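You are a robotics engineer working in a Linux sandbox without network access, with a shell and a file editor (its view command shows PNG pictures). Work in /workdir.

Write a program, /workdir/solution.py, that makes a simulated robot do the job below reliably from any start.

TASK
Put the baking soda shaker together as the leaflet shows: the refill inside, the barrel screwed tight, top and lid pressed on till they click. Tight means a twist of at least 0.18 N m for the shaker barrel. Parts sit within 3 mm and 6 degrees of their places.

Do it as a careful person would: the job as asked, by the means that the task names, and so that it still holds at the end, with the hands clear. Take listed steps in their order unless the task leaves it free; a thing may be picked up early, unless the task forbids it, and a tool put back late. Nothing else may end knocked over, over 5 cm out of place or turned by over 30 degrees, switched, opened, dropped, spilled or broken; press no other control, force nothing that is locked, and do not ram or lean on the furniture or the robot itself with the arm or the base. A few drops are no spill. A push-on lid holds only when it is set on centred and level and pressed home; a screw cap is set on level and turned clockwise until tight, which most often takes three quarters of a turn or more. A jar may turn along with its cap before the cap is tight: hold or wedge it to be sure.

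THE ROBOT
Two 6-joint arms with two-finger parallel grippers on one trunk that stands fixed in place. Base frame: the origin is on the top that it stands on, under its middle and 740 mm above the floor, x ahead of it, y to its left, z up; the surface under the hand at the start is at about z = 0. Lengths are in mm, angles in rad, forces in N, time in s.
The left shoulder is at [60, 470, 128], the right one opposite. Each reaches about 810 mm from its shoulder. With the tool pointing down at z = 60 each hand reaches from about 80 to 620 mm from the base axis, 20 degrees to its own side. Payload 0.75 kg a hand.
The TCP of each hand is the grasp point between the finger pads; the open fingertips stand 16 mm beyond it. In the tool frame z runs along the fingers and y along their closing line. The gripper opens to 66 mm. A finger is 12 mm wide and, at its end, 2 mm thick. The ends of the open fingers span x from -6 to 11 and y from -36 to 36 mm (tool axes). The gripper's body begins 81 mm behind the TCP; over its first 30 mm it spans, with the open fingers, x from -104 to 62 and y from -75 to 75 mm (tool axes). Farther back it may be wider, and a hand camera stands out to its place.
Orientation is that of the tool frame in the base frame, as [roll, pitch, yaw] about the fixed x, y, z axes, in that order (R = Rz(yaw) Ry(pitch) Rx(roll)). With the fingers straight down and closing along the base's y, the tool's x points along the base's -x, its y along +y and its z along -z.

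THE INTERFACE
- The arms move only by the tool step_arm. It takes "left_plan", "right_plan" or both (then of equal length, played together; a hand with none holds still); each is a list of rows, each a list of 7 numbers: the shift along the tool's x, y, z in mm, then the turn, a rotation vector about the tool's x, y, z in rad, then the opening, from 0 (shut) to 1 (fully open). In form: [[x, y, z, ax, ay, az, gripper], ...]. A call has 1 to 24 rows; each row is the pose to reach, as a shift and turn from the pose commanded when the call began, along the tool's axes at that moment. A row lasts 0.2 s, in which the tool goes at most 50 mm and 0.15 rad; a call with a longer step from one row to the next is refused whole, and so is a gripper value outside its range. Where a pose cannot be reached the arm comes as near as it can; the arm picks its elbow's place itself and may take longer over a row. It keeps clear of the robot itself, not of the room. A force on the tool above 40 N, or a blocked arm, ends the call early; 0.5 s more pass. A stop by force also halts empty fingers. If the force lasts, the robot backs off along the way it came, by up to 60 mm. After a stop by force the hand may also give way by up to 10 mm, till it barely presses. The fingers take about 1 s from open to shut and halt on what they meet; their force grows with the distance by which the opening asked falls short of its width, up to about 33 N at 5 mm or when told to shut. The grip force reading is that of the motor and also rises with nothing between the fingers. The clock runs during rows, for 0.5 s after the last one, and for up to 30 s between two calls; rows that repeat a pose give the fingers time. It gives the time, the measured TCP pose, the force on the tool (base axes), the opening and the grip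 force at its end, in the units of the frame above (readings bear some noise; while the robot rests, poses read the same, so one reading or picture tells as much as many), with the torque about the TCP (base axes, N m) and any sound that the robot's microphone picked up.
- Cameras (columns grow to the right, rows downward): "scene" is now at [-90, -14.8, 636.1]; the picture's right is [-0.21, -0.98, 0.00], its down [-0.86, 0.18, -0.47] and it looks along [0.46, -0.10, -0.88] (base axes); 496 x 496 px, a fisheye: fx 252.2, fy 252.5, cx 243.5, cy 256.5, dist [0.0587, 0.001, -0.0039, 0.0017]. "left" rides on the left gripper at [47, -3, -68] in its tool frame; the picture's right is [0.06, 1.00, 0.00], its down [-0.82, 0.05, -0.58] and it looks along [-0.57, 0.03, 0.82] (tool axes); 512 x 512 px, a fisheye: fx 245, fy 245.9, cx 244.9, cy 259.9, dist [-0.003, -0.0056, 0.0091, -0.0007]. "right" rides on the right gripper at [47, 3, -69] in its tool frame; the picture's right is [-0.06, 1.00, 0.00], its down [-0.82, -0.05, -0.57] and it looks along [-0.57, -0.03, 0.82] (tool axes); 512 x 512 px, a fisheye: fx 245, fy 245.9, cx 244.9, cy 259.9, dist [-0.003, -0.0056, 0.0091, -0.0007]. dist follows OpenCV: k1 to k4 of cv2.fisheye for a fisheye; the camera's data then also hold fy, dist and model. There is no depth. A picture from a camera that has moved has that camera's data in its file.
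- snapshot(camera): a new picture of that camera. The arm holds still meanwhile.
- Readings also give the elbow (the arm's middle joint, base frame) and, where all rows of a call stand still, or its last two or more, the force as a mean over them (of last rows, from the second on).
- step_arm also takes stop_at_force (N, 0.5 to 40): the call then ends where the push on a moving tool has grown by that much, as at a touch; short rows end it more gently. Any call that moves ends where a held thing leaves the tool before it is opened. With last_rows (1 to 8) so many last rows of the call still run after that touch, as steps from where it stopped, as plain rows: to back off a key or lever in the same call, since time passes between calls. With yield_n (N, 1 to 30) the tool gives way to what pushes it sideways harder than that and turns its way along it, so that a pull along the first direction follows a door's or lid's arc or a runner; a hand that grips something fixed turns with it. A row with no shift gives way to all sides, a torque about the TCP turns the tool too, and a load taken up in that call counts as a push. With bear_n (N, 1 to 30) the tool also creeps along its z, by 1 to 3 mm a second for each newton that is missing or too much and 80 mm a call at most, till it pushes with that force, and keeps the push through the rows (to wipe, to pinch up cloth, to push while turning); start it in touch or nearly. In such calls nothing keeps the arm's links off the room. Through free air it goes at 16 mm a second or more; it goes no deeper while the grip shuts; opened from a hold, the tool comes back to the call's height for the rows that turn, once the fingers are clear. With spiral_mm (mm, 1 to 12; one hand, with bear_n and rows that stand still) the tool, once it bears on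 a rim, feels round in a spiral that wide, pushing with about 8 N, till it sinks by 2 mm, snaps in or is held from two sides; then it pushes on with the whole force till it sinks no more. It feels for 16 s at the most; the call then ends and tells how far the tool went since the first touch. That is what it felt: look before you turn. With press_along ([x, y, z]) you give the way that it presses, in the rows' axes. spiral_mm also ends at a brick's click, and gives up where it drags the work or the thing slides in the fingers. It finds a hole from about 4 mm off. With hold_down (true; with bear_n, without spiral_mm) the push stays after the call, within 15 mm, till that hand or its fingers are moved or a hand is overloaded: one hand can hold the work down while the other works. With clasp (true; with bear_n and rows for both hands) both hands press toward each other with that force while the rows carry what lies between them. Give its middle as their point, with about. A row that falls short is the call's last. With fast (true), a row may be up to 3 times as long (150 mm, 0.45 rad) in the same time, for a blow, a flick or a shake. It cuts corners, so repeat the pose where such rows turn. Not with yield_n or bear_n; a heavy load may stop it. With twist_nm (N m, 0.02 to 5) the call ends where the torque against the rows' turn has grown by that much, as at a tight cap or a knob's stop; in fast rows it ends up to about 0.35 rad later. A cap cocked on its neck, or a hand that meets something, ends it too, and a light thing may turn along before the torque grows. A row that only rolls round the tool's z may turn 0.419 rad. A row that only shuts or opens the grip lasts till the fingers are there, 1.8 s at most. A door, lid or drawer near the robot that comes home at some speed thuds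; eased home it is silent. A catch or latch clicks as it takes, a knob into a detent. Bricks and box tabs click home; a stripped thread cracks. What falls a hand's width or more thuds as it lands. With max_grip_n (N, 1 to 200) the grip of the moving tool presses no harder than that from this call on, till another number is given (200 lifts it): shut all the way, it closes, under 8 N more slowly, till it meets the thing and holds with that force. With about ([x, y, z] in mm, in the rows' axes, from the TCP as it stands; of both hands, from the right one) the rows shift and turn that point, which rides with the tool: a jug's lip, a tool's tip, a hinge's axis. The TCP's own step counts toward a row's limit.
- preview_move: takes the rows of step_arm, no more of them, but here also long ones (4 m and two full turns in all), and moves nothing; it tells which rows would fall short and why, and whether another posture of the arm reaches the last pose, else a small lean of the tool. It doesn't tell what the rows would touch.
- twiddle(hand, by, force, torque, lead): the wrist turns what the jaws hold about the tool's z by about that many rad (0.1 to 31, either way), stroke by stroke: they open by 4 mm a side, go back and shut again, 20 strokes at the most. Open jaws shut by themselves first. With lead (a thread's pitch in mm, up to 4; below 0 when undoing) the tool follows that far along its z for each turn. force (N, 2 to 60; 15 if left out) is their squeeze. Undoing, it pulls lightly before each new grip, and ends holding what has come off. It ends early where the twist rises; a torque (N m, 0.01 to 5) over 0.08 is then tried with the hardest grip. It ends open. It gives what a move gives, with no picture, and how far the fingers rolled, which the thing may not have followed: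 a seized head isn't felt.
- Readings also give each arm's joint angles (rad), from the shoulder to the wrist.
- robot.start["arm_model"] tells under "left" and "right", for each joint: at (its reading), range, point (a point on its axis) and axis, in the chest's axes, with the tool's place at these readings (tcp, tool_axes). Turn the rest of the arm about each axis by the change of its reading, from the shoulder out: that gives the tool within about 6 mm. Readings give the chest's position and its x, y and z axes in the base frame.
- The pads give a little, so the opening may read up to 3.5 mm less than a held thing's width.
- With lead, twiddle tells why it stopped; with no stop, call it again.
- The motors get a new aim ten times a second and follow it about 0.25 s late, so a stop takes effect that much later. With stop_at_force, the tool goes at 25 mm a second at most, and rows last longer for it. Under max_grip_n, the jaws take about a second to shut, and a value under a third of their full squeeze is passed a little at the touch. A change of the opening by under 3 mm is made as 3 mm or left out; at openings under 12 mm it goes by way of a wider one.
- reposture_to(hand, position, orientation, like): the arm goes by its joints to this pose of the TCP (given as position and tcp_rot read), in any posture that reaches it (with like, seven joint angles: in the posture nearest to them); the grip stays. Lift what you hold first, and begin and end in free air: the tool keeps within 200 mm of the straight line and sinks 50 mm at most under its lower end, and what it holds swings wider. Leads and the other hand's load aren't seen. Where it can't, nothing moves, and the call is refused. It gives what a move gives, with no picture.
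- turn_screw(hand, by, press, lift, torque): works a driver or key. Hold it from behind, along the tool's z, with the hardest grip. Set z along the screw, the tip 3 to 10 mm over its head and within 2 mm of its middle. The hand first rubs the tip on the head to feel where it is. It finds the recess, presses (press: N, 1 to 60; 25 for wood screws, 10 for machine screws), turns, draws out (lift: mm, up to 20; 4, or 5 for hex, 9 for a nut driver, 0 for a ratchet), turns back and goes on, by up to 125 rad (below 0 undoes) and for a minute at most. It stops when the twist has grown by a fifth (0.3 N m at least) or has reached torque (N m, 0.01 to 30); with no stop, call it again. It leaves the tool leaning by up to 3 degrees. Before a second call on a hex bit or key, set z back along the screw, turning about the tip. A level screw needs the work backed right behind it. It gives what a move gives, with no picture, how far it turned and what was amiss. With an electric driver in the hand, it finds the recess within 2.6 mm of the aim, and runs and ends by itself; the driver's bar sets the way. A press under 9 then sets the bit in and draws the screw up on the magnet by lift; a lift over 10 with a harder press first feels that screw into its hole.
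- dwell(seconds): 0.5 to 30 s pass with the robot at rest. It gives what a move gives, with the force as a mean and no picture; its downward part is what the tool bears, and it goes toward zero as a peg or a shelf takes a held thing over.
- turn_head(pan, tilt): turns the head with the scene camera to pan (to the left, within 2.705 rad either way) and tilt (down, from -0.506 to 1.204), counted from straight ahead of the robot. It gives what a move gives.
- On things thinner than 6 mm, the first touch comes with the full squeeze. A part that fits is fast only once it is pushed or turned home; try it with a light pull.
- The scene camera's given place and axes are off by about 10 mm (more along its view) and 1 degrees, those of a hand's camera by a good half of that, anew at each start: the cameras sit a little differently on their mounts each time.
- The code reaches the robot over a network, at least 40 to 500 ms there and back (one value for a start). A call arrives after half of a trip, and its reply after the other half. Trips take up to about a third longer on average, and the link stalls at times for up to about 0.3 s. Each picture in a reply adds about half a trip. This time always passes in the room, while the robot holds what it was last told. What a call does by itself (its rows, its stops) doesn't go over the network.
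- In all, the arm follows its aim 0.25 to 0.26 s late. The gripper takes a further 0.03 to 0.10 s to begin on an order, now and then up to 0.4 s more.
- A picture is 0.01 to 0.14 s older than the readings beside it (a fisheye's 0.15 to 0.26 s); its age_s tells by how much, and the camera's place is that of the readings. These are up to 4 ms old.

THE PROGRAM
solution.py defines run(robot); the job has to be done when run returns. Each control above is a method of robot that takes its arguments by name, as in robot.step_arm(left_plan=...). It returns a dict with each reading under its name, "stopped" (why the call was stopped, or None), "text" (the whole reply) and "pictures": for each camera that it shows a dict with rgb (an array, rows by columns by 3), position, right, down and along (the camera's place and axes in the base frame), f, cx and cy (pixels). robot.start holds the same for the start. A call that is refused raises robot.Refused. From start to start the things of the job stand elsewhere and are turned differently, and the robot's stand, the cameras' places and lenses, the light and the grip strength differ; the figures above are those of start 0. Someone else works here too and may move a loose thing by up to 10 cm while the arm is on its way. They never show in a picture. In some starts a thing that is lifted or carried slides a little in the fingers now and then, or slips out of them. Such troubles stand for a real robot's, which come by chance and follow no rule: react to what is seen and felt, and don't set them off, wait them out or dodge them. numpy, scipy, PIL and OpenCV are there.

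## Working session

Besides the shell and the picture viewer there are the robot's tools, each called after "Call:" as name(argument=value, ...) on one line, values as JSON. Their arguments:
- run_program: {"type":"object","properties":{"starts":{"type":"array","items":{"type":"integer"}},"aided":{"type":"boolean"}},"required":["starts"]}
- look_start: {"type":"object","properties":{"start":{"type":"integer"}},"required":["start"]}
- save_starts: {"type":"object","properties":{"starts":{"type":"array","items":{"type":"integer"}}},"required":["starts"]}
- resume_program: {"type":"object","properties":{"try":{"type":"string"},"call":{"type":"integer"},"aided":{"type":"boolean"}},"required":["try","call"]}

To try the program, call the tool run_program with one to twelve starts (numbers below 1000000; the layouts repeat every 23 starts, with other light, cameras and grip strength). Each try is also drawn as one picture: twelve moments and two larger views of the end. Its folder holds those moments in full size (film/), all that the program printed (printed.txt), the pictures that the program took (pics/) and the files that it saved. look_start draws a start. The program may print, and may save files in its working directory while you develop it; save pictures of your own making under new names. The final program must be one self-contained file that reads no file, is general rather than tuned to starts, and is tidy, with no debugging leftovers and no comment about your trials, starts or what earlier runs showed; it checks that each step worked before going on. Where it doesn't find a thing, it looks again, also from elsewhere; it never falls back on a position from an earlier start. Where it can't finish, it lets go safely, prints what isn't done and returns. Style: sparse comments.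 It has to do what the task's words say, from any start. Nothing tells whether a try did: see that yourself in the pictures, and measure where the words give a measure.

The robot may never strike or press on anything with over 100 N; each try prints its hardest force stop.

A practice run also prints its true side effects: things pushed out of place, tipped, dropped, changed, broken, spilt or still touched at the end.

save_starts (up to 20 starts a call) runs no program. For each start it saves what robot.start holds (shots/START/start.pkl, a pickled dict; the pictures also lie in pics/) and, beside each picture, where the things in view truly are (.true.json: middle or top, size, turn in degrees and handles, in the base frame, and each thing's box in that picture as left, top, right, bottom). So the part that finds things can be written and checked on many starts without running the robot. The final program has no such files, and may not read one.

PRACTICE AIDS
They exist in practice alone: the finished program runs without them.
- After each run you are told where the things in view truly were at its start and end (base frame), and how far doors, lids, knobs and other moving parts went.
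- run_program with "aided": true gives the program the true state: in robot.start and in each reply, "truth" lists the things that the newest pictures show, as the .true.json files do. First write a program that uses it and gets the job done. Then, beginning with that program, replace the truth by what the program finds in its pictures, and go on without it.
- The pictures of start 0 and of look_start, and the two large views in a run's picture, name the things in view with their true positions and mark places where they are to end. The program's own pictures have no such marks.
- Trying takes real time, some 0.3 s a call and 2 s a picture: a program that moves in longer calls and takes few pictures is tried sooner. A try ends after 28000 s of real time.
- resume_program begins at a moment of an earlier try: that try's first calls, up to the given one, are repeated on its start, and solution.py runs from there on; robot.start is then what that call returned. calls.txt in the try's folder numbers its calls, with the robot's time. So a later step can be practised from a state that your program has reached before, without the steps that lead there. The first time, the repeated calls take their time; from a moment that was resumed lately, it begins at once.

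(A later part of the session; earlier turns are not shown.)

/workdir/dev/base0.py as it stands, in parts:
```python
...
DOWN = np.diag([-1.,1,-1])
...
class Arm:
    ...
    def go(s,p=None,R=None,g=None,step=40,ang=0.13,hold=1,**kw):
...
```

Call:
run_program(starts=[19], aided=true)

```text
start 19: the program ran to its end; ended at 52 s after 38 calls; force stops 0; side effects: none; picture: runs/003_start19/film.png
truly, at the start (base frame, mm): shaker cup middle [254.0, 125.0, 38.0], turned 15.0 degrees; baking soda refill middle [256.0, 251.0, 50.0], turned 135.0 degrees; shaker seal middle [306.0, 396.0, 13.0], turned -92.0 degrees; grip band middle [280.0, 0.0, 23.0], turned -22.0 degrees; lump sieve middle [197.0, -228.0, 17.0], turned 31.0 degrees; shaker barrel middle [218.0, 374.0, 38.0], turned -32.0 degrees; sprinkler top middle [298.0, -173.0, 25.0], turned 11.0 degrees; shaker lid middle [109.0, 76.0, 6.0], turned -167.0 degrees; shaker board middle [357.0, 84.0, 5.0], turned -92.0 degrees; shaker leaflet middle [677.0, 80.0, 133.0], turned -90.0 degrees
truly, at the end (base frame, mm): shaker cup middle [254.0, 125.0, 38.0], turned 15.0 degrees; baking soda refill middle [256.0, 251.0, 50.0], turned 135.0 degrees; shaker seal middle [306.0, 396.0, 13.0], turned -92.0 degrees; grip band middle [280.0, 0.0, 23.0], turned -22.0 degrees; lump sieve middle [197.0, -228.0, 17.0], turned 31.0 degrees; shaker barrel middle [218.0, 374.0, 38.0], turned -32.0 degrees; sprinkler top middle [213.0, -129.0, 25.0], turned 13.0 degrees; shaker lid middle [109.0, 76.0, 6.0], turned -167.0 degrees; shaker board middle [357.0, 84.0, 5.0], turned -92.0 degrees; shaker leaflet middle [677.0, 80.0, 133.0], turned -90.0 degrees
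cp_rot: [-3.136, -0.005, -3.141]
left_ft_force: [0.4, -1.9, -5.0]
left_ft_torque: [-0.23, -0.18, 0.04]
left_width: 66.0
left_grip_force: 0.1
left_joint angles: [0.545, -0.567, 0.0, 2.192, 0.007, 1.518, 0.543]
left_elbow: [-35.0, 527.0, 413.0]
right_position: [297.9, -175.4, 91.9]
right_tcp_rot: [3.127, 0.007, 3.14]
right_ft_force: [0.8, 2.1, 3.8]
right_ft_torque: [-0.26, 0.15, 0.0]
right_width: 66.0
right_grip_force: 0.0
right_joint angles: [0.888, 0.147, 0.0, 1.852, 0.005, 1.129, 0.888]
right_elbow: [125.0, -390.0, 416.0]
right joints allow a turn about the tool's z of: [2.094, -3.84]
chest position: [-0.1, -0.0, 128.0]
chest axes: [[1.0, 0.0, 0.0], [0.0, 1.0, 0.0], [0.0, 0.0, 1.0]]
head pan, tilt: [-0.056, 1.201]
sprinkler top dict_keys(['stopped', 'text', 'taken', 'truth', 'pictures'])
right cmd [ 298. -173.  200.] err [-0.2 -2.3 -6. ] [-0.4  0.7  0. ] F [0.2, 0.6, -5.4] w 66.0 pics [] t 36.9
left cmd [109.  76. 200.] err [-2.9  1.4 -1.2] [ 0.1 -0.4  0. ] F [-1.3, 8.9, -3.4] w 66.0 pics [] t 39.4
left cmd [109.  76.  58.] err [-0.4 -2.2  2.9] [-0.3 -0.5  0. ] F [0.5, -0.6, 4.0] w 66.0 pics [] t 41.2
time_s: 41.2
left_position: [108.6, 73.8, 60.9]
left_tcp_rot: [-3.136, 0.009, 3.142]
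left_ft_force: [0.5, -0.6, 4.0]
left_ft_torque: [0.3, 0.13, 0.07]
left_width: 66.0
left_grip_force: 0.0
left_joint angles: [1.452, 0.257, 0.0, 1.808, -0.007, 1.072, 1.456]
left_elbow: [76.1, 337.0, 402.9]
right_position: [298.3, -175.3, 195.5]
right_tcp_rot: [-3.138, -0.011, -3.141]
right_ft_force: [0.5, 1.0, -4.3]
right_ft_torque: [0.18, -0.18, 0.02]
right_width: 66.0
right_grip_force: 0.1
right_joint angles: [0.888, 0.075, 0.0, 1.587, 0.005, 1.489, 0.887]
right_elbow: [112.1, -406.0, 423.1]
left joints allow a turn about the tool's z of: [4.363, -1.571]
chest position: [-0.1, -0.0, 128.0]
chest axes: [[1.0, 0.0, 0.0], [0.0, 1.0, 0.0], [0.0, 0.0, 1.0]]
head pan, tilt: [-0.056, 1.201]
shaker lid dict_keys(['stopped', 'text', 'taken', 'truth', 'pictures'])
left cmd [109.  76. 200.] err [ 0.2 -3.3 -9.4] [ 1.3 -0.4  0.1] F [-0.2, -0.2, -4.6] w 66.0 pics [] t 43.3
right cmd [ 350. -400.  250.] err [-0.4 -2.5 -7.4] [ 0.7  1.1 -0.1] F [0.3, 1.0, -4.9] w 66.0 pics [] t 45.4
left cmd [350. 150. 250.] err [-1.8  1.6  1.5] [-0.  -0.1  0.2] F [-8.0, 8.6, -6.2] w 66.0 pics [] t 47.7
left cmd [480. 120. 150.] err [1.9 0.7 4.2] [-0.8  0.1  0.1] F [0.0, -0.4, 5.1] w 66.0 pics [] t 49.7
left cmd [480. -20. 150.] err [ 0.9  4.2 -5.1] [ 0.5  0.4 -0.2] F [-5.2, 7.8, 0.3] w 66.0 pics [] t 51.7
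```

```bash
cd /workdir; ls -R runs/003_start19; head -c 5000 runs/003_start19/printed.txt; cat runs/003_start19/calls.txt | head -20; grep -E '^(left|right) cmd' runs/003_start19/printed.txt
```

```text
runs/003_start19:
calls.txt
film
film.png
log.pkl
pics
printed.txt
solution.py

runs/003_start19/film:
00_0s.png
01_5s.png
02_12s.png
03_12s.png
04_17s.png
05_23s.png
06_28s.png
07_35s.png
08_41s.png
09_41s.png
10_48s.png
11_52s.png

runs/003_start19/pics:
000_left.json
000_left.png
000_right.json
000_right.png
000_scene.json
000_scene.png
003_left.json
003_left.png
008_left.json
008_left.png
013_left.json
013_left.png
018_right.json
018_right.png
023_right.json
023_right.png
028_left.json
028_left.png
033_right.json
033_right.png
038_left.json
038_left.png
044_left.json
044_left.png
046_left.json
046_left.png
['Refused', 'start']
dict_keys(['stopped', 'text', 'time_s', 'left_position', 'left_tcp_rot', 'left_ft_force', 'left_ft_torque', 'left_width', 'left_grip_force', 'left_joint angles', 'left_elbow', 'right_position', 'right_tcp_rot', 'right_ft_force', 'right_ft_torque', 'right_width', 'right_grip_force', 'right_joint angles', 'right_elbow', 'chest position', 'chest axes', 'head pan, tilt', 'truth', 'pictures', 'arm_model'])
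[{'name': 'shaker cup', 'centre': [254.0, 125.0, 38.0], 'size': [59.0, 59.0, 58.0], 'yaw': 15.0, 'tilt': 0, 'foot_top_z': [9.0, 67.0]}, {'name': 'baking soda refill', 'centre': [256.0, 251.0, 50.0], 'size': [43.0, 43.0, 82.0], 'yaw': 135.0, 'tilt': 0, 'foot_top_z': [9.0, 91.0]}, {'name': 'shaker seal', 'centre': [306.0, 396.0, 13.0], 'size': [59.0, 59.0, 8.0], 'yaw': -92.0, 'tilt': 0, 'foot_top_z': [9.0, 17.0]}, {'name': 'grip band', 'centre': [280.0, 0.0, 23.0], 'size': [60.0, 60.0, 28.0], 'yaw': -22.0, 'tilt': 0, 'foot_top_z': [9.0, 37.0]}, {'name': 'lump sieve', 'centre': [197.0, -228.0, 17.0], 'size': [53.0, 53.0, 15.0], 'yaw': 31.0, 'tilt': 0, 'foot_top_z': [9.0, 24.0]}, {'name': 'shaker barrel', 'centre': [218.0, 374.0, 38.0], 'size': [59.0, 59.0, 58.0], 'yaw': -32.0, 'tilt': 0, 'foot_top_z': [9.0, 67.0]}, {'name': 'sprinkler top', 'centre': [298.0, -173.0, 25.0], 'size': [60.0, 60.0, 31.0], 'yaw': 11.0, 'tilt': 0, 'foot_top_z': [9.0, 40.0]}, {'name': 'shaker lid', 'centre': [109.0, 76.0, 6.0], 'size': [50.0, 50.0, 12.0], 'yaw': -167.0, 'tilt': 0, 'foot_top_z': [0.0, 13.0]}, {'name': 'shaker board', 'centre': [357.0, 84.0, 5.0], 'size': [800.0, 410.0, 9.0], 'yaw': -92.0, 'tilt': 0, 'foot_top_z': [0.0, 9.0]}, {'name': 'shaker leaflet', 'centre': [677.0, 80.0, 133.0], 'size': [420.0, 193.0, 265.0], 'yaw': -90.0, 'tilt': 0, 'foot_top_z': [0.0, 265.0]}]
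left cmd [254. 125. 200.] err [1.  2.3 2.9] [-0.1 -0.1 -0. ] F [1.3, -0.7, 3.7] w 66.0 pics [] t 1.7
left cmd [254. 125. 112.] err [ 2.2 -0.4  4. ] [-0.4 -0.2  0.1] F [1.1, -0.9, 4.9] w 66.0 pics [] t 3.2
time_s: 3.2
left_position: [256.2, 124.6, 116.0]
left_tcp_rot: [-3.135, 0.004, -3.14]
left_ft_force: [1.1, -0.9, 4.9]
left_ft_torque: [0.22, 0.22, -0.02]
left_width: 66.0
left_grip_force: 0.0
left_joint angles: [1.054, 0.178, 0.0, 1.721, 0.0, 1.234, 1.056]
left_elbow: [115.0, 373.0, 413.1]
right_position: [350.8, -44.0, 234.2]
right_tcp_rot: [-3.126, -0.011, -3.138]
right_ft_force: [-2.8, -4.4, -2.1]
right_ft_torque: [0.11, -0.07, 0.0]
right_width: 66.0
right_grip_force: 0.1
right_joint angles: [0.972, 0.745, 0.0, 0.391, 0.0, 2.025, 0.969]
right_elbow: [198.9, -266.2, 308.1]
left joints allow a turn about the tool's z of: [4.014, -1.92]
chest position: [-0.1, -0.0, 128.0]
chest axes: [[1.0, 0.0, 0.0], [0.0, 1.0, 0.0], [0.0, 0.0, 1.0]]
head pan, tilt: [-0.056, 1.201]
shaker cup dict_keys(['stopped', 'text', 'taken', 'truth', 'pictures'])
left cmd [254. 125. 200.] err [  0.5   0.6 -10.3] [1.  0.5 0.1] F [0.2, -0.1, -5.8] w 66.0 pics [] t 5.2
left cmd [256. 251. 200.] err [-0.4 -2.2  0.2] [0.4 0.2 0. ] F [5.8, -6.0, 3.1] w 66.0 pics [] t 6.9
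left cmd [256. 251. 136.] err [ 0.2 -2.3  5.5] [-0.4 -0.4 -0. ] F [0.9, 0.2, 3.9] w 66.0 pics [] t 8.3
time_s: 8.3
left_position: [256.2, 248.7, 141.5]
left_tcp_rot: [-3.135, 0.007, 3.141]
left_ft_force: [0.9, 0.2, 3.9]
left_ft_torque: [0.28, 0.18, -0.07]
left_width: 66.0
left_grip_force: 0.1
left_joint angles: [0.846, -0.169, 0.0, 2.053, 0.0, 1.248, 0.845]
left_elbow: [66.0, 463.7, 434.0]
right_position: [350.7, -44.0, 234.3]
right_tcp_rot: [-3.126, -0.011, -3.138]
right_ft_force: [-2.4, -3.1, -1.9]
right_ft_torque: [0.05, -0.14, 0.01]
right_width: 66.0
right_grip_force: 0.0
right_joint angles: [0.972, 0.747, 0.0, 0.391, 0.0, 2.025, 0.969]
right_elbow: [199.9, -265.9, 308.0]
left joints allow a turn about the tool's z of: [3.84, -2.094]
chest position: [-0.1, -0.0, 128.0]
chest axes: [[1.0, 0.0, 0.0], [0.0, 1.0, 0.0], [0.0, 0.0, 1.0]]
head pan, tilt: [-0.056, 1.201]
baking soda refill dict_keys(['stopped', 'text', 'taken', 'truth', 'pictures'])
left cmd [256. 251. 200.] err [ 0.7  0.9 -5.4] [ 0.5  0.4 -0. ] F [0.5, -1.9, -5.4] w 66.0 pics [] t 10.0
left cmd [306. 396. 200.] err [ 1.3  1.  -1.6] [-0.4  0.1  0. ] F [7.8, -2.6, 2.3] w 66.0 pics [] t 11.7
left cmd [306. 396.  62.] err [ 2.7 -0.2  3.2] [-0.5 -0.3  0. ] F [0.3, 0.4, 4.1] w 66.0 pics [] t 13.4
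time_s: 13.4
left_position: [308.7, 395.8, 65.2]
left_tcp_rot: [-3.133, 0.005, -3.141]
left_ft_force: [0.3, 0.4, 4.1]
left_ft_torque: [0.14, 0.28, -0.02]
left_width: 66.0
left_grip_force: 0.1
left_joint angles: [0.284, -0.162, 0.0, 2.332, 0.009, 0.965, 0.279]
left_elbow: [70.0, 467.1, 434.0]
right_position: [350.7, -44.0, 234.3]
right_tcp_rot: [-3.126, -0.011, -3.138]
right_ft_force: [-1.7, -1.9, -1.3]
right_ft_torque: [0.07, -0.08, -0.04]
right_width: 66.0
right_grip_force: 0.1
right_joint angles: [0.972, 0.747, 0.0, 0.389, 0.0, 2.025, 0.969]
right_elbow: [199.9, -265.9, 308.0]
left joints allow a turn about the tool's z of: [3.316, -2.793]
chest posit1 1.7 s step_arm
2 3.2 s step_arm
3 3.5 s snapshot
4 5.2 s step_arm
5 6.9 s step_arm
6 8.3 s step_arm
7 8.5 s snapshot
8 10.0 s step_arm
9 11.7 s step_arm
10 13.4 s step_arm
11 13.7 s snapshot
12 15.5 s step_arm
13 17.2 s step_arm
14 18.7 s step_arm
15 18.9 s snapshot
16 20.6 s step_arm
17 23.0 s step_arm
18 24.7 s step_arm
19 25.0 s snapshot
20 26.9 s step_arm
left cmd [254. 125. 200.] err [1.  2.3 2.9] [-0.1 -0.1 -0. ] F [1.3, -0.7, 3.7] w 66.0 pics [] t 1.7
left cmd [254. 125. 112.] err [ 2.2 -0.4  4. ] [-0.4 -0.2  0.1] F [1.1, -0.9, 4.9] w 66.0 pics [] t 3.2
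left cmd [254. 125. 200.] err [  0.5   0.6 -10.3] [1.  0.5 0.1] F [0.2, -0.1, -5.8] w 66.0 pics [] t 5.2
left cmd [256. 251. 200.] err [-0.4 -2.2  0.2] [0.4 0.2 0. ] F [5.8, -6.0, 3.1] w 66.0 pics [] t 6.9
left cmd [256. 251. 136.] err [ 0.2 -2.3  5.5] [-0.4 -0.4 -0. ] F [0.9, 0.2, 3.9] w 66.0 pics [] t 8.3
left cmd [256. 251. 200.] err [ 0.7  0.9 -5.4] [ 0.5  0.4 -0. ] F [0.5, -1.9, -5.4] w 66.0 pics [] t 10.0
left cmd [306. 396. 200.] err [ 1.3  1.  -1.6] [-0.4  0.1  0. ] F [7.8, -2.6, 2.3] w 66.0 pics [] t 11.7
left cmd [306. 396.  62.] err [ 2.7 -0.2  3.2] [-0.5 -0.3  0. ] F [0.3, 0.4, 4.1] w 66.0 pics [] t 13.4
left cmd [306. 396. 200.] err [-1.7  0.1 -4.4] [-0.3  0.8 -0.3] F [0.9, -0.2, -4.9] w 66.0 pics [] t 15.5
right cmd [280.  -0. 200.] err [-0.8  2.1 -8.3] [-0.9  0.4  0.2] F [9.9, 21.1, 6.6] w 66.0 pics [] t 17.2
right cmd [280.  -0.  82.] err [-3.8  1.3  2.9] [ 0.3 -0.2 -0. ] F [1.8, 5.1, 3.4] w 66.0 pics [] t 18.7
right cmd [280.   0. 200.] err [-2.8  2.2  3.2] [ 0.2 -0.2 -0.1] F [-7.5, -16.9, -7.5] w 66.0 pics [] t 20.6
right cmd [ 197. -228.  200.] err [2.6 0.9 1.5] [ 0.2 -0.1 -0.2] F [4.1, 7.8, 4.4] w 66.0 pics [] t 23.0
right cmd [ 197. -228.   69.] err [1.5 0.6 5.3] [ 0.9 -0.5 -0.1] F [0.2, 1.6, 3.4] w 66.0 pics [] t 24.7
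right cmd [ 197. -228.  200.] err [-1.2 -2.3 -2.1] [-0.2  0.2 -0. ] F [0.6, 0.4, -5.5] w 66.0 pics [] t 26.9
left cmd [218. 374. 200.] err [-1.5 -1.1  0.7] [-0.6 -0.2 -0. ] F [6.2, -3.5, 2.3] w 66.0 pics [] t 28.4
left cmd [218. 374. 112.] err [ 0.8 -3.1  2. ] [-0.7 -0.3  0.1] F [-0.2, -0.5, 4.0] w 66.0 pics [] t 29.9
left cmd [218. 374. 200.] err [ 2.  -2.8 -3.5] [-0.3  0.4  0. ] F [-0.2, -0.8, -4.9] w 66.0 pics [] t 31.8
right cmd [ 298. -173.  200.] err [-2.  -4.7  3.1] [ 0.4 -0.1 -0.2] F [-6.1, -7.7, -4.1] w 66.0 pics [] t 33.4
right cmd [ 298. -173.   85.] err [-0.1 -2.4  6.9] [ 0.8 -0.4 -0.1] F [0.8, 2.1, 3.8] w 66.0 pics [] t 35.0
right cmd [ 298. -173.  200.] err [-0.2 -2.3 -6. ] [-0.4  0.7  0. ] F [0.2, 0.6, -5.4] w 66.0 pics [] t 36.9
left cmd [109.  76. 200.] err [-2.9  1.4 -1.2] [ 0.1 -0.4  0. ] F [-1.3, 8.9, -3.4] w 66.0 pics [] t 39.4
left cmd [109.  76.  58.] err [-0.4 -2.2  2.9] [-0.3 -0.5  0. ] F [0.5, -0.6, 4.0] w 66.0 pics [] t 41.2
left cmd [109.  76. 200.] err [ 0.2 -3.3 -9.4] [ 1.3 -0.4  0.1] F [-0.2, -0.2, -4.6] w 66.0 pics [] t 43.3
right cmd [ 350. -400.  250.] err [-0.4 -2.5 -7.4] [ 0.7  1.1 -0.1] F [0.3, 1.0, -4.9] w 66.0 pics [] t 45.4
left cmd [350. 150. 250.] err [-1.8  1.6  1.5] [-0.  -0.1  0.2] F [-8.0, 8.6, -6.2] w 66.0 pics [] t 47.7
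left cmd [480. 120. 150.] err [1.9 0.7 4.2] [-0.8  0.1  0.1] F [0.0, -0.4, 5.1] w 66.0 pics [] t 49.7
left cmd [480. -20. 150.] err [ 0.9  4.2 -5.1] [ 0.5  0.4 -0.2] F [-5.2, 7.8, 0.3] w 66.0 pics [] t 51.7
```

View /workdir/runs/003_start19/film.png

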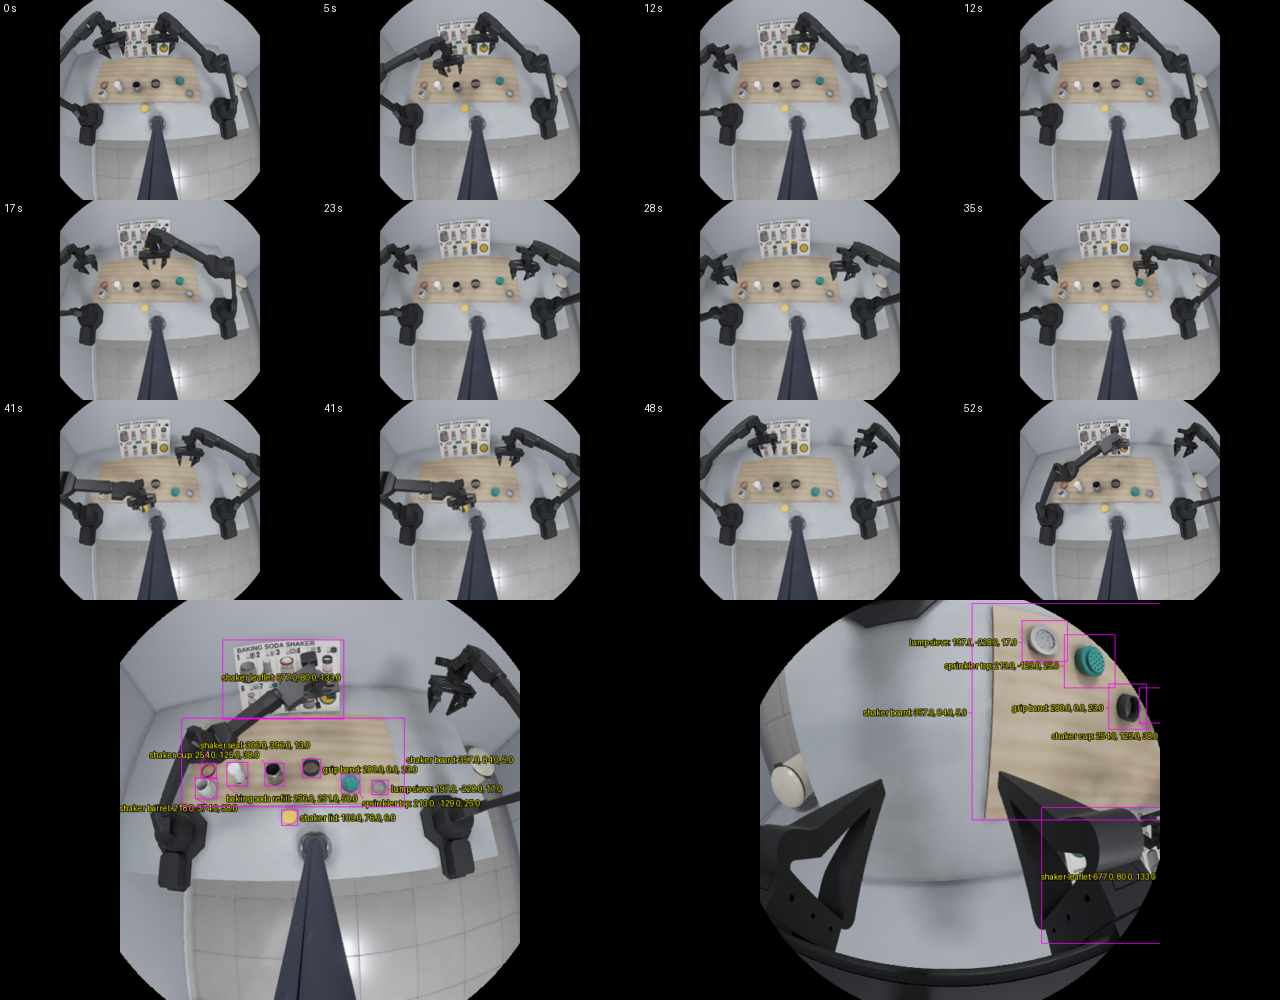

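```bash
cd /workdir; cat > dev/mont.py <<'EOF'
import sys
from PIL import Image, ImageDraw
def mont(files,out,cols=4,size=512,crop=None):
    n=len(files); rows=(n+cols-1)//cols
    M=Image.new('RGB',(size*cols,size*rows))
    for i,f in enumerate(files):
        im=Image.open(f).convert('RGB')
        if crop: im=im.crop(crop)
        im=im.resize((size,size),Image.LANCZOS)
        ImageDraw.Draw(im).text((4,4),f.split('/')[-1],fill=(255,255,0))
        M.paste(im,((i%cols)*size,(i//cols)*size))
    M.save(out)
if __name__=='__main__':
    mont(sys.argv[3:],sys.argv[1],int(sys.argv[2]))
EOF
P=runs/003_start19/pics; python3 dev/mont.py /tmp/a.png 4 $P/003_left.png $P/008_left.png $P/013_left.png $P/018_right.png $P/023_right.png $P/028_left.png $P/033_right.png $P/038_left.png
python3 -c "
from PIL import Image
M=Image.new('RGB',(2048,1024))
for i,n in enumerate(['044','046']):
    M.paste(Image.open('$P/%s_left.png'%n).rotate(180).resize((1024,1024),Image.LANCZOS),(i*1024,0))
M.save('/tmp/b.png')"
```

```text
(no output)
```

View /tmp/a.png

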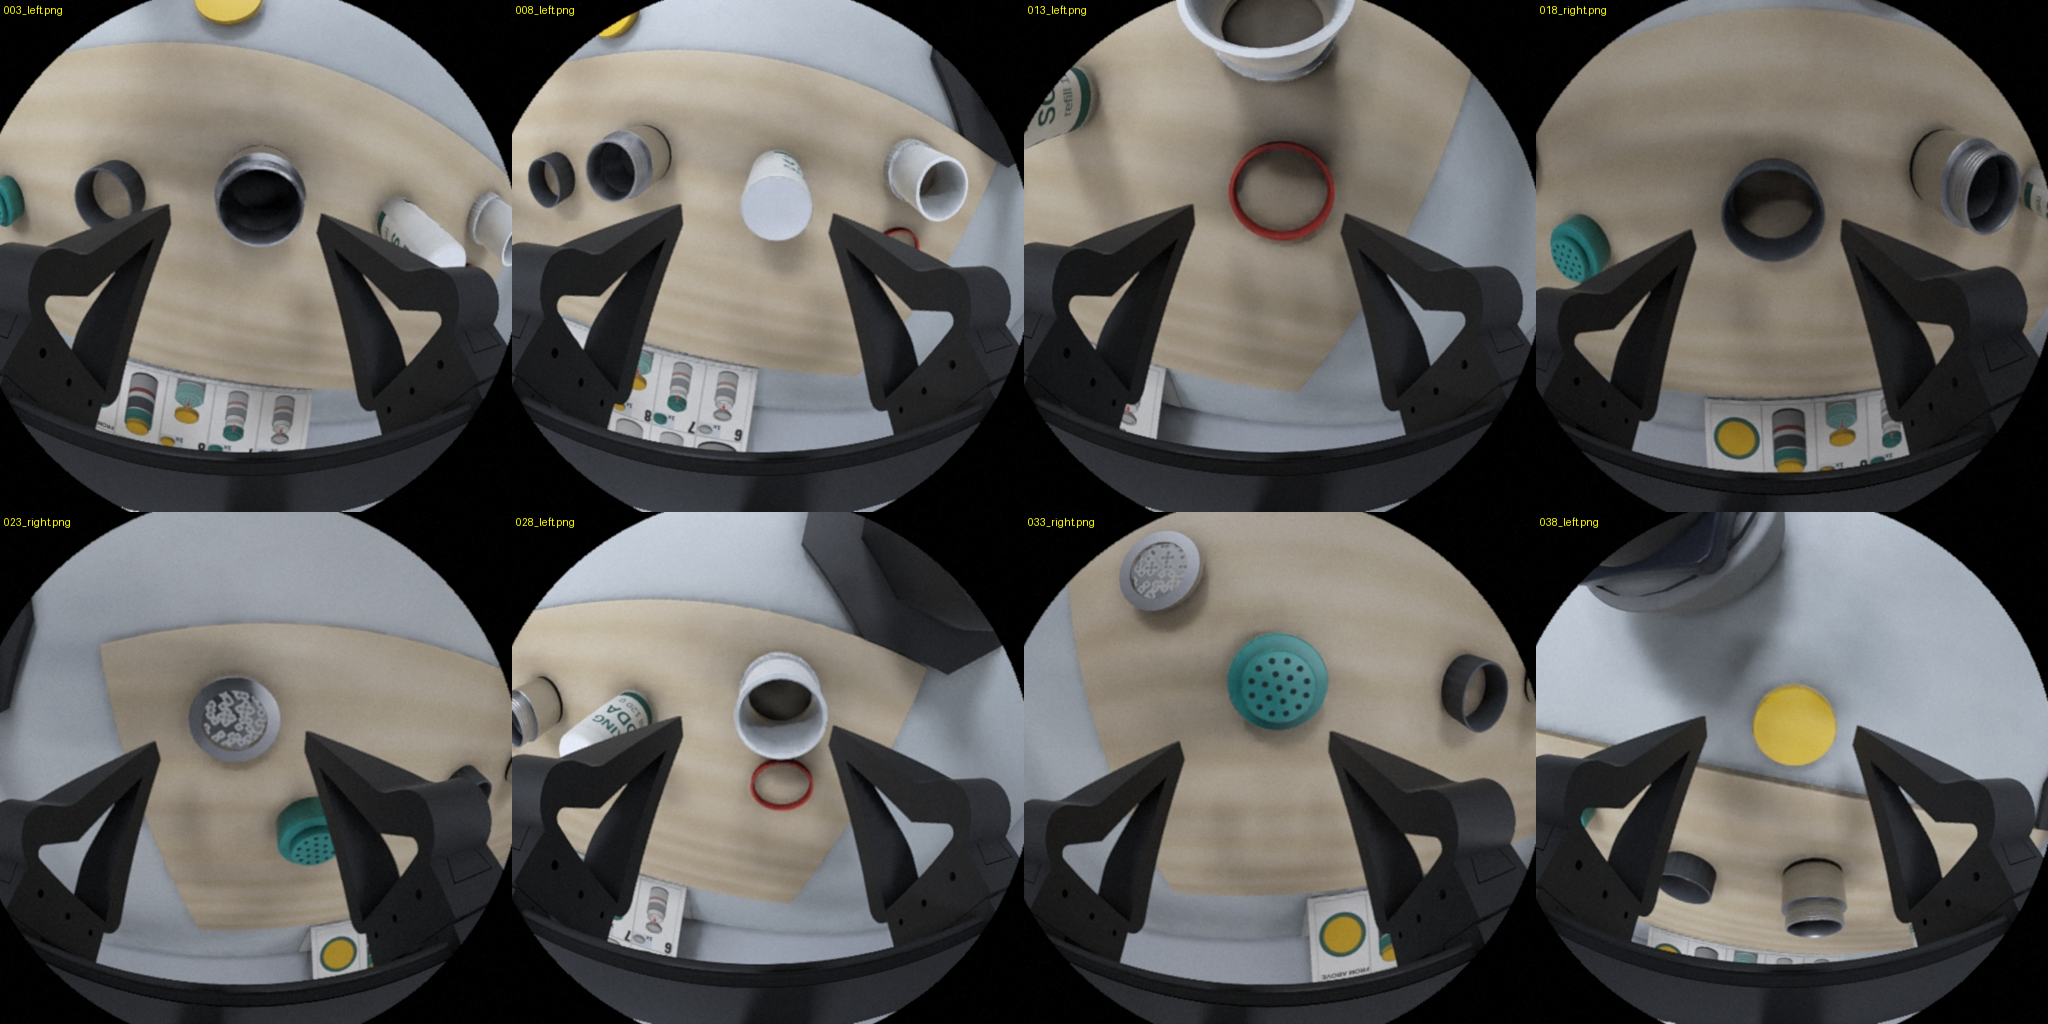

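View /tmp/b.png

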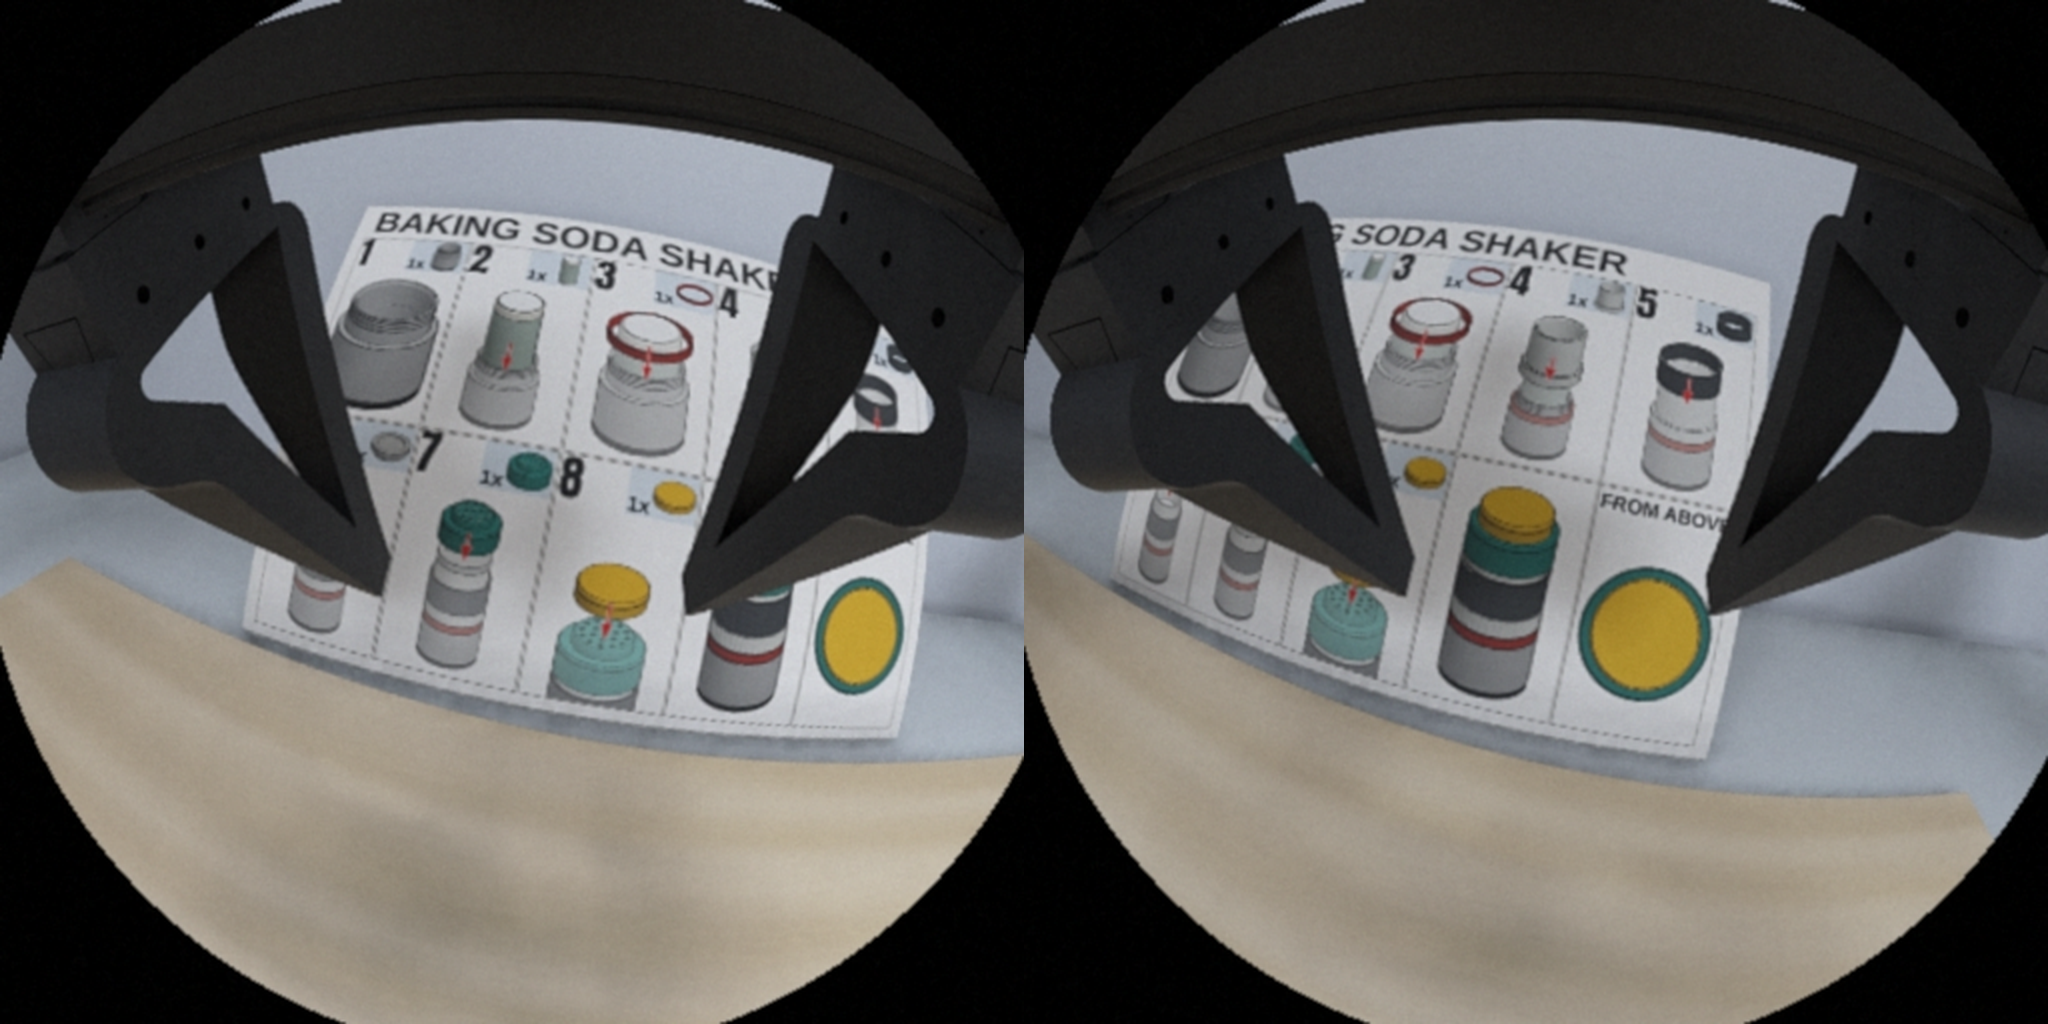

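```bash
cd /workdir; cat > dev/kin.py <<'EOF'
import numpy as np
from scipy.spatial.transform import Rotation as Rot
J6=[0,1,3,4,5,6]
def rv(w): return Rot.from_rotvec(w).as_matrix()
def lg(R): return Rot.from_matrix(R).as_rotvec()
class Kin:
    def __init__(s,start,side):
        m=start['arm_model'][side]; c=np.array([0,0,128.])
        s.q0=np.array(m['at'])[J6]; s.pt=np.array(m['point'])[J6]+c; s.ax=np.array(m['axis'])[J6]
        s.ax/=np.linalg.norm(s.ax,axis=1)[:,None]
        s.p0=np.array(m['tcp'])+c; s.R0=Rot.from_matrix(np.array(m['tool_axes']).T).as_matrix()
    def fk(s,q,jac=False):
        R=np.eye(3); t=np.zeros(3); A=[];P=[]
        for i in range(6):
            A.append(R@s.ax[i]); P.append(R@s.pt[i]+t)
            Q=rv(s.ax[i]*(q[i]-s.q0[i])); t=t+R@(s.pt[i]-Q@s.pt[i]); R=R@Q
        p=R@s.p0+t; Rt=R@s.R0
        if not jac: return p,Rt
        A=np.array(A);P=np.array(P)
        return p,Rt,np.vstack([np.cross(A,p-P).T,A.T])
    def ik(s,p,R,q):
        q=np.array(q,float)
        for _ in range(30):
            pp,RR,J=s.fk(q,True); e=np.r_[p-pp,lg(R@RR.T)]
            if np.abs(e*[1,1,1,300,300,300]).max()<1e-4: break
            d=np.linalg.solve(J,e); q+=d*min(1,0.3/np.abs(d).max())
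        return q
def rd(r,side): return np.array(r[side+'_position']),Rot.from_euler('xyz',r[side+'_tcp_rot']).as_matrix(),np.array(r[side+'_joint angles'])[J6]
EOF
cat > /tmp/a1.py <<'EOF'
import sys; sys.path.insert(0,'/workdir/dev')
from kin import *
import pickle
np.set_printoptions(suppress=True,linewidth=200,precision=1)
st=pickle.load(open('shots/19/start.pkl','rb'))
log=pickle.load(open('runs/003_start19/log.pkl','rb'))
for side in ('left','right'):
    K=Kin(st,side); ql=K.q0
    for k,s,cp,cR,r in log:
        if k!='step' or s!=side: continue
        p,R,q=rd(r,side); pf,Rf,J=K.fk(q,True)
        qc=K.ik(cp,cR,q); qr=K.ik(p,R,q)
        W=np.r_[np.array(r[side+'_ft_force'])/1000,r[side+'_ft_torque']]
        print(side[0],'fk',pf-p,'e',(qr-qc)*1000,'dir',np.sign(q-ql).astype(int),'tau',(J.T@W).round(2)*10); ql=q
r=[l[4] for l in log if l[0]=='snap'][0]
print({k:v for k,v in r.items() if k not in('pictures','truth')})
EOF
python3 /tmp/a1.py
```

```text
l fk [0.1 0.4 0.1] e [-4.6 -7.3 -0.1 -1.   5.  -5.1] dir [ 1  1  1  1 -1  1] tau [ -3.  -10.5 -10.6  -0.6   0.7  -0.1]
l fk [ 0.2 -0.   0.3] e [-4.2 -4.6 -7.6 -0.2  4.6 -2.6] dir [ 1  1  1 -1 -1  1] tau [ -1.8 -16.6 -14.9  -0.3   0.3  -0.2]
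l fk [-0.6  0.2  0.3] e [-1.5 15.  14.6 -0.8 -9.9  0.1] dir [ 1 -1 -1  0  1  1] tau [-0.5 19.8 13.5  0.5 -3.8 -0. ]
l fk [0.2 0.2 0.6] e [  7.3   9.9 -10.4  -2.    8.9   8.1] dir [-1 -1  1  0 -1 -1] tau [ -1.3  -0.2 -25.7  -1.9 -13.7   0.2]
l fk [-0.2  0.1  0.1] e [  5.3  -6.2 -12.9  -0.9   9.5   4.9] dir [ 0  1  1  0 -1 -1] tau [-1.7 -8.2 -9.2 -2.2  2.3 -0.7]
l fk [ 0.  -0.4  0.6] e [-3.4  8.8  9.5 -0.6 -7.2 -4. ] dir [-1 -1 -1  0  1 -1] tau [ 2.7 14.   8.8  1.1 -6.6 -0.1]
l fk [0.  0.2 0.1] e [-10.5   3.8   2.1   6.9  -5.8 -10.8] dir [-1 -1  1  1  1 -1] tau [  0.5  -3.  -28.8  -0.3 -19.2   0.3]
l fk [-0.1  0.1 -0.4] e [ -7.5  -3.2  -9.6   8.3   5.6 -11.6] dir [ 1  1  1  1 -1  0] tau [-1.  -7.7 -7.8 -1.3  2.7 -0.2]
l fk [-0.1  0.1 -0.1] e [ -5.    4.2  11.2   8.3  -3.2 -11.5] dir [ 1 -1 -1  1  1  0] tau [-0.2 10.5  9.7  0.5 -4.6 -0. ]
l fk [-0.3 -0.3  0. ] e [ 1.8 -9.   3.2  7.  -3.1  1.1] dir [ 1 -1  1 -1  1  1] tau [ -0.4  -2.5 -25.3   0.4 -17.7  -0.2]
l fk [-0.   0.3 -0.2] e [ 3.3 -2.4 -5.5  8.7 -3.   1.8] dir [ 1  1  1 -1 -1  1] tau [ 0.9 -4.4 -8.5  1.4  2.8  0.1]
l fk [-0.   0.2 -0.1] e [ -1.7  14.1   2.9   8.4 -13.9  -1.6] dir [-1 -1 -1  0  1 -1] tau [ 1.1  6.4 11.1  2.4 -3.5  0.4]
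l fk [ 0.2  0.1 -0. ] e [10.4 -5.1 10.7 -7.1 -4.9 11.5] dir [ 1  1 -1 -1 -1  1] tau [ 1.5  4.3 27.2  1.4 15.2 -0.5]
l fk [-0.1  0.4  0.1] e [ 5.8 -2.2 -7.6 -9.4  3.3 10.7] dir [-1  1  1  0 -1  0] tau [ -2.4 -13.3  -9.7   0.4   1.8   0.7]
l fk [ 0.1  0.2 -0.2] e [ 5.3 28.  -6.  -9.6 -0.5  7.7] dir [ 0 -1 -1 -1  1 -1] tau [ 0.7 15.6 10.2  1.1 -3.5  0.2]
l fk [-0.4 -0.   0.4] e [ 1.2 -9.8  9.2 -1.2 -1.   4.6] dir [-1  1 -1  1  1 -1] tau [ 0.2  9.1 33.2 -0.5 20.5  0.5]
l fk [ 0.   0.5 -0.1] e [-7.2 -5.5 -5.9 12.9 -1.9 -8.1] dir [ 1  1  1 -1 -1  1] tau [  0.4 -25.  -17.   -2.7  -0.9   0.4]
l fk [ 0.  -0.1 -0.4] e [ -5.8 -24.3  61.4   1.6 -26.4   5.6] dir [ 1  1 -1  1  1 -1] tau [-7.3 -4.2  6.6 -3.5 16.6 -0.3]
r fk [ 0.3  0.3 -0.1] e [ 3.2 20.6 -8.2 -0.3  4.7 -0.5] dir [ 1 -1  1 -1 -1  1] tau [ -0.1 -16.8 -48.3  -0.5 -43.5  -0.4]
r fk [-0.   0.1  0.4] e [ 8.2 -9.2  6.3 -1.3 -3.9  9. ] dir [ 1 -1  1  0 -1  1] tau [  2.8 -17.2 -21.    0.6  -8.1  -0.3]
r fk [-0.1 -0.  -0.6] e [  7.5   3.8 -17.7  -2.2   8.9   9.6] dir [-1  1 -1  0  1  0] tau [-1.6 22.4 43.2 -0.7 34.2  0.3]
r fk [-0.1 -0.4 -0.1] e [-6.5  3.6 -8.4  0.   0.7 -2.9] dir [-1 -1  1  0 -1 -1] tau [  0.7  -4.7 -32.4  -0.5 -16.4   0.2]
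r fk [-0.2  0.1  0.2] e [ -3.5 -17.8  -1.3  -0.1   1.1  -1.9] dir [ 1  1  1  1 -1  0] tau [  1.9  -7.4 -11.2   0.4  -0.2  -0.2]
r fk [-0.1 -0.2 -0.2] e [-1.6 -4.4 11.1  1.7 -1.7 -1.2] dir [ 1 -1 -1  0  1  1] tau [-0.7 12.7 11.9 -1.  -4.3 -0.2]
r fk [-0.5 -0.  -0.3] e [ -5.  -21.3  16.5   2.6  -1.6  -1.6] dir [-1  1 -1  1  1 -1] tau [-0.7  5.4 31.5 -1.2 17.1  0.4]
r fk [ 0.3 -0.5 -0.1] e [ -5.7 -24.6   9.    4.1  -0.1  -5.9] dir [-1  1  1  0 -1 -1] tau [  2.6 -12.2 -14.4   0.9  -1.4   0. ]
r fk [ 0.1 -0.7  0. ] e [-6.1  3.8 15.3  5.2 -6.4 -7.2] dir [ 0 -1 -1  0  1 -1] tau [ 0.5 17.8 11.6  0.  -4.4  0.3]
r fk [-0.3 -0.  -0.1] e [-18.9   6.1  18.8  16.4  -9.1 -16.6] dir [-1 -1  1  1  1 -1] tau [ 2.5 12.6 11.   1.3 -3.8  0.2]
{'stopped': None, 'text': 'taken', 'taken': ''}
```

```bash
cd /workdir; cat > dev/e2.py <<'EOF'
def run(robot):
    log=[]
    L=Arm(robot,'left',log); Rr=Arm(robot,'right',log)
    r=robot.preview_move(left_plan=[[0,0,0,0,0,0,1],[0,0,600,0,0,0,1],[-600,0,0,0,0,0,1]]); print(r)
    Rr.go([300,-400,250],DOWN)
    L.go([230,50,200],DOWN)
    r=robot.reposture_to(hand='left',position=[230,20,170],orientation=[np.pi,0,np.pi]); print(r['text'])
    L.r=r; L.cp=np.array([230,20,170.]); L.cR=DOWN
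    for i in range(4): L.go(hold=3)
    for ax in range(3):
        e=np.eye(3)[ax]*(1.5 if ax==2 else 1)
        for sgn,n in ((1,8),(-1,12),(1,6)):
            for i in range(n): L.go(L.cp+sgn*e,hold=0)
    for i in range(2): L.go(hold=3)
    r=robot.dwell(seconds=3); print(r['text'])
    pickle.dump(log,open('log.pkl','wb'))
EOF
cat dev/base0.py dev/e2.py > solution.py
```

```text
(no output)
```

Call:
run_program(starts=[19])

```text
start 19: the program ran to its end; ended at 93 s after 89 calls; force stops 0; side effects: none; picture: runs/004_start19/film.png
truly, at the start (base frame, mm): shaker cup middle [254.0, 125.0, 38.0], turned 15.0 degrees; baking soda refill middle [256.0, 251.0, 50.0], turned 135.0 degrees; shaker seal middle [306.0, 396.0, 13.0], turned -92.0 degrees; grip band middle [280.0, 0.0, 23.0], turned -22.0 degrees; lump sieve middle [197.0, -228.0, 17.0], turned 31.0 degrees; shaker barrel middle [218.0, 374.0, 38.0], turned -32.0 degrees; sprinkler top middle [298.0, -173.0, 25.0], turned 11.0 degrees; shaker lid middle [109.0, 76.0, 6.0], turned -167.0 degrees; shaker board middle [357.0, 84.0, 5.0], turned -92.0 degrees; shaker leaflet middle [677.0, 80.0, 133.0], turned -90.0 degrees
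truly, at the end (base frame, mm): shaker cup middle [254.0, 125.0, 38.0], turned 15.0 degrees; baking soda refill middle [256.0, 251.0, 50.0], turned 135.0 degrees; shaker seal middle [306.0, 396.0, 13.0], turned -92.0 degrees; grip band middle [280.0, 0.0, 23.0], turned -22.0 degrees; lump sieve middle [197.0, -228.0, 17.0], turned 31.0 degrees; shaker barrel middle [218.0, 374.0, 38.0], turned -32.0 degrees; sprinkler top middle [298.0, -173.0, 25.0], turned 11.0 degrees; shaker lid middle [109.0, 76.0, 6.0], turned -167.0 degrees; shaker board middle [357.0, 84.0, 5.0], turned -92.0 degrees
-0.4  -0.8 -10.1] [ 1.2  0.6 -0.1] F [4.2, -8.8, 3.7] w 66.0 pics [] t 74.2
left cmd [232.  22. 173.] err [-0.3 -1.  -8.8] [ 1.1  0.5 -0.1] F [1.9, -6.3, 2.4] w 66.0 pics [] t 75.1
left cmd [232.   22.  171.5] err [-0.5 -0.3 -9.9] [ 1.3  0.6 -0.1] F [3.5, -8.9, 2.9] w 66.0 pics [] t 76.0
left cmd [232.  22. 170.] err [-0.4 -0.8 -8.6] [ 1.1  0.5 -0.1] F [3.3, -8.6, 4.1] w 66.0 pics [] t 77.0
left cmd [232.   22.  168.5] err [ -0.5   0.5 -11.5] [ 1.4  0.6 -0.1] F [3.7, -10.7, 3.2] w 66.0 pics [] t 77.9
left cmd [232.  22. 167.] err [ -1.    0.9 -12.8] [ 1.4  0.6 -0.1] F [4.0, -11.0, 3.1] w 66.0 pics [] t 78.8
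left cmd [232.   22.  165.5] err [ -1.    1.1 -13. ] [ 1.5  0.7 -0.1] F [3.3, -11.8, 2.9] w 66.0 pics [] t 79.8
left cmd [232.  22. 164.] err [ -0.8   0.7 -12. ] [ 1.4  0.6 -0.1] F [3.4, -10.2, 2.9] w 66.0 pics [] t 80.8
left cmd [232.   22.  165.5] err [ -1.    0.9 -13.6] [ 1.4  0.6 -0.1] F [3.4, -10.3, 2.3] w 66.0 pics [] t 81.7
left cmd [232.  22. 167.] err [ -1.    1.  -15.1] [ 1.4  0.6 -0.1] F [2.7, -6.2, -0.7] w 66.0 pics [] t 82.6
left cmd [232.   22.  168.5] err [ -1.3   1.9 -15.9] [ 1.6  0.7 -0.1] F [-1.3, 3.3, -4.9] w 66.0 pics [] t 83.6
left cmd [232.  22. 170.] err [ -1.2   2.  -16.4] [ 1.6  0.7 -0.1] F [-1.3, 3.9, -5.7] w 66.0 pics [] t 84.6
left cmd [232.   22.  171.5] err [ -1.2   1.7 -15.9] [ 1.6  0.7 -0.1] F [-2.0, 3.8, -4.8] w 66.0 pics [] t 85.5
left cmd [232.  22. 173.] err [ -1.3   1.8 -15.9] [ 1.6  0.7 -0.1] F [-1.3, 3.5, -5.0] w 66.0 pics [] t 86.5
left cmd [232.  22. 173.] err [ -1.2   1.7 -15.5] [ 1.6  0.7 -0.1] F [-1.6, 2.7, -3.7] w 66.0 pics [] t 88.0
left cmd [232.  22. 173.] err [ -1.2   1.6 -15.2] [ 1.5  0.7 -0.1] F [0.6, -1.1, -2.0] w 66.0 pics [] t 89.6
time_s: 93.3
left_position: [231.0, 23.4, 158.7]
left_tcp_rot: [3.115, -0.012, 3.14]
left_ft_force: [0.4, -2.1, -1.3]
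left_mean force: [0.69, -1.86, -1.87]
left_ft_torque: [-0.1, -0.05, 0.04]
left_width: 66.0
left_grip_force: 0.1
left_joint angles: [1.204, 0.45, 0.0, 1.168, 0.002, 1.552, 1.203]
left_elbow: [126.0, 298.2, 371.9]
right_position: [299.4, -403.5, 246.5]
right_tcp_rot: [3.126, -0.004, 3.136]
right_ft_force: [0.1, 0.1, 0.8]
right_mean force: [0.28, 0.2, 0.1]
right_ft_torque: [0.01, 0.0, 0.03]
right_width: 66.0
right_grip_force: 0.1
right_joint angles: [0.257, -0.365, 0.0, 1.88, 0.016, 1.627, 0.264]
right_elbow: [9.8, -483.0, 430.1]
chest position: [-0.1, -0.0, 128.0]
chest axes: [[1.0, 0.0, 0.0], [0.0, 1.0, 0.0], [0.0, 0.0, 1.0]]
head pan, tilt: [-0.056, 1.201]
```

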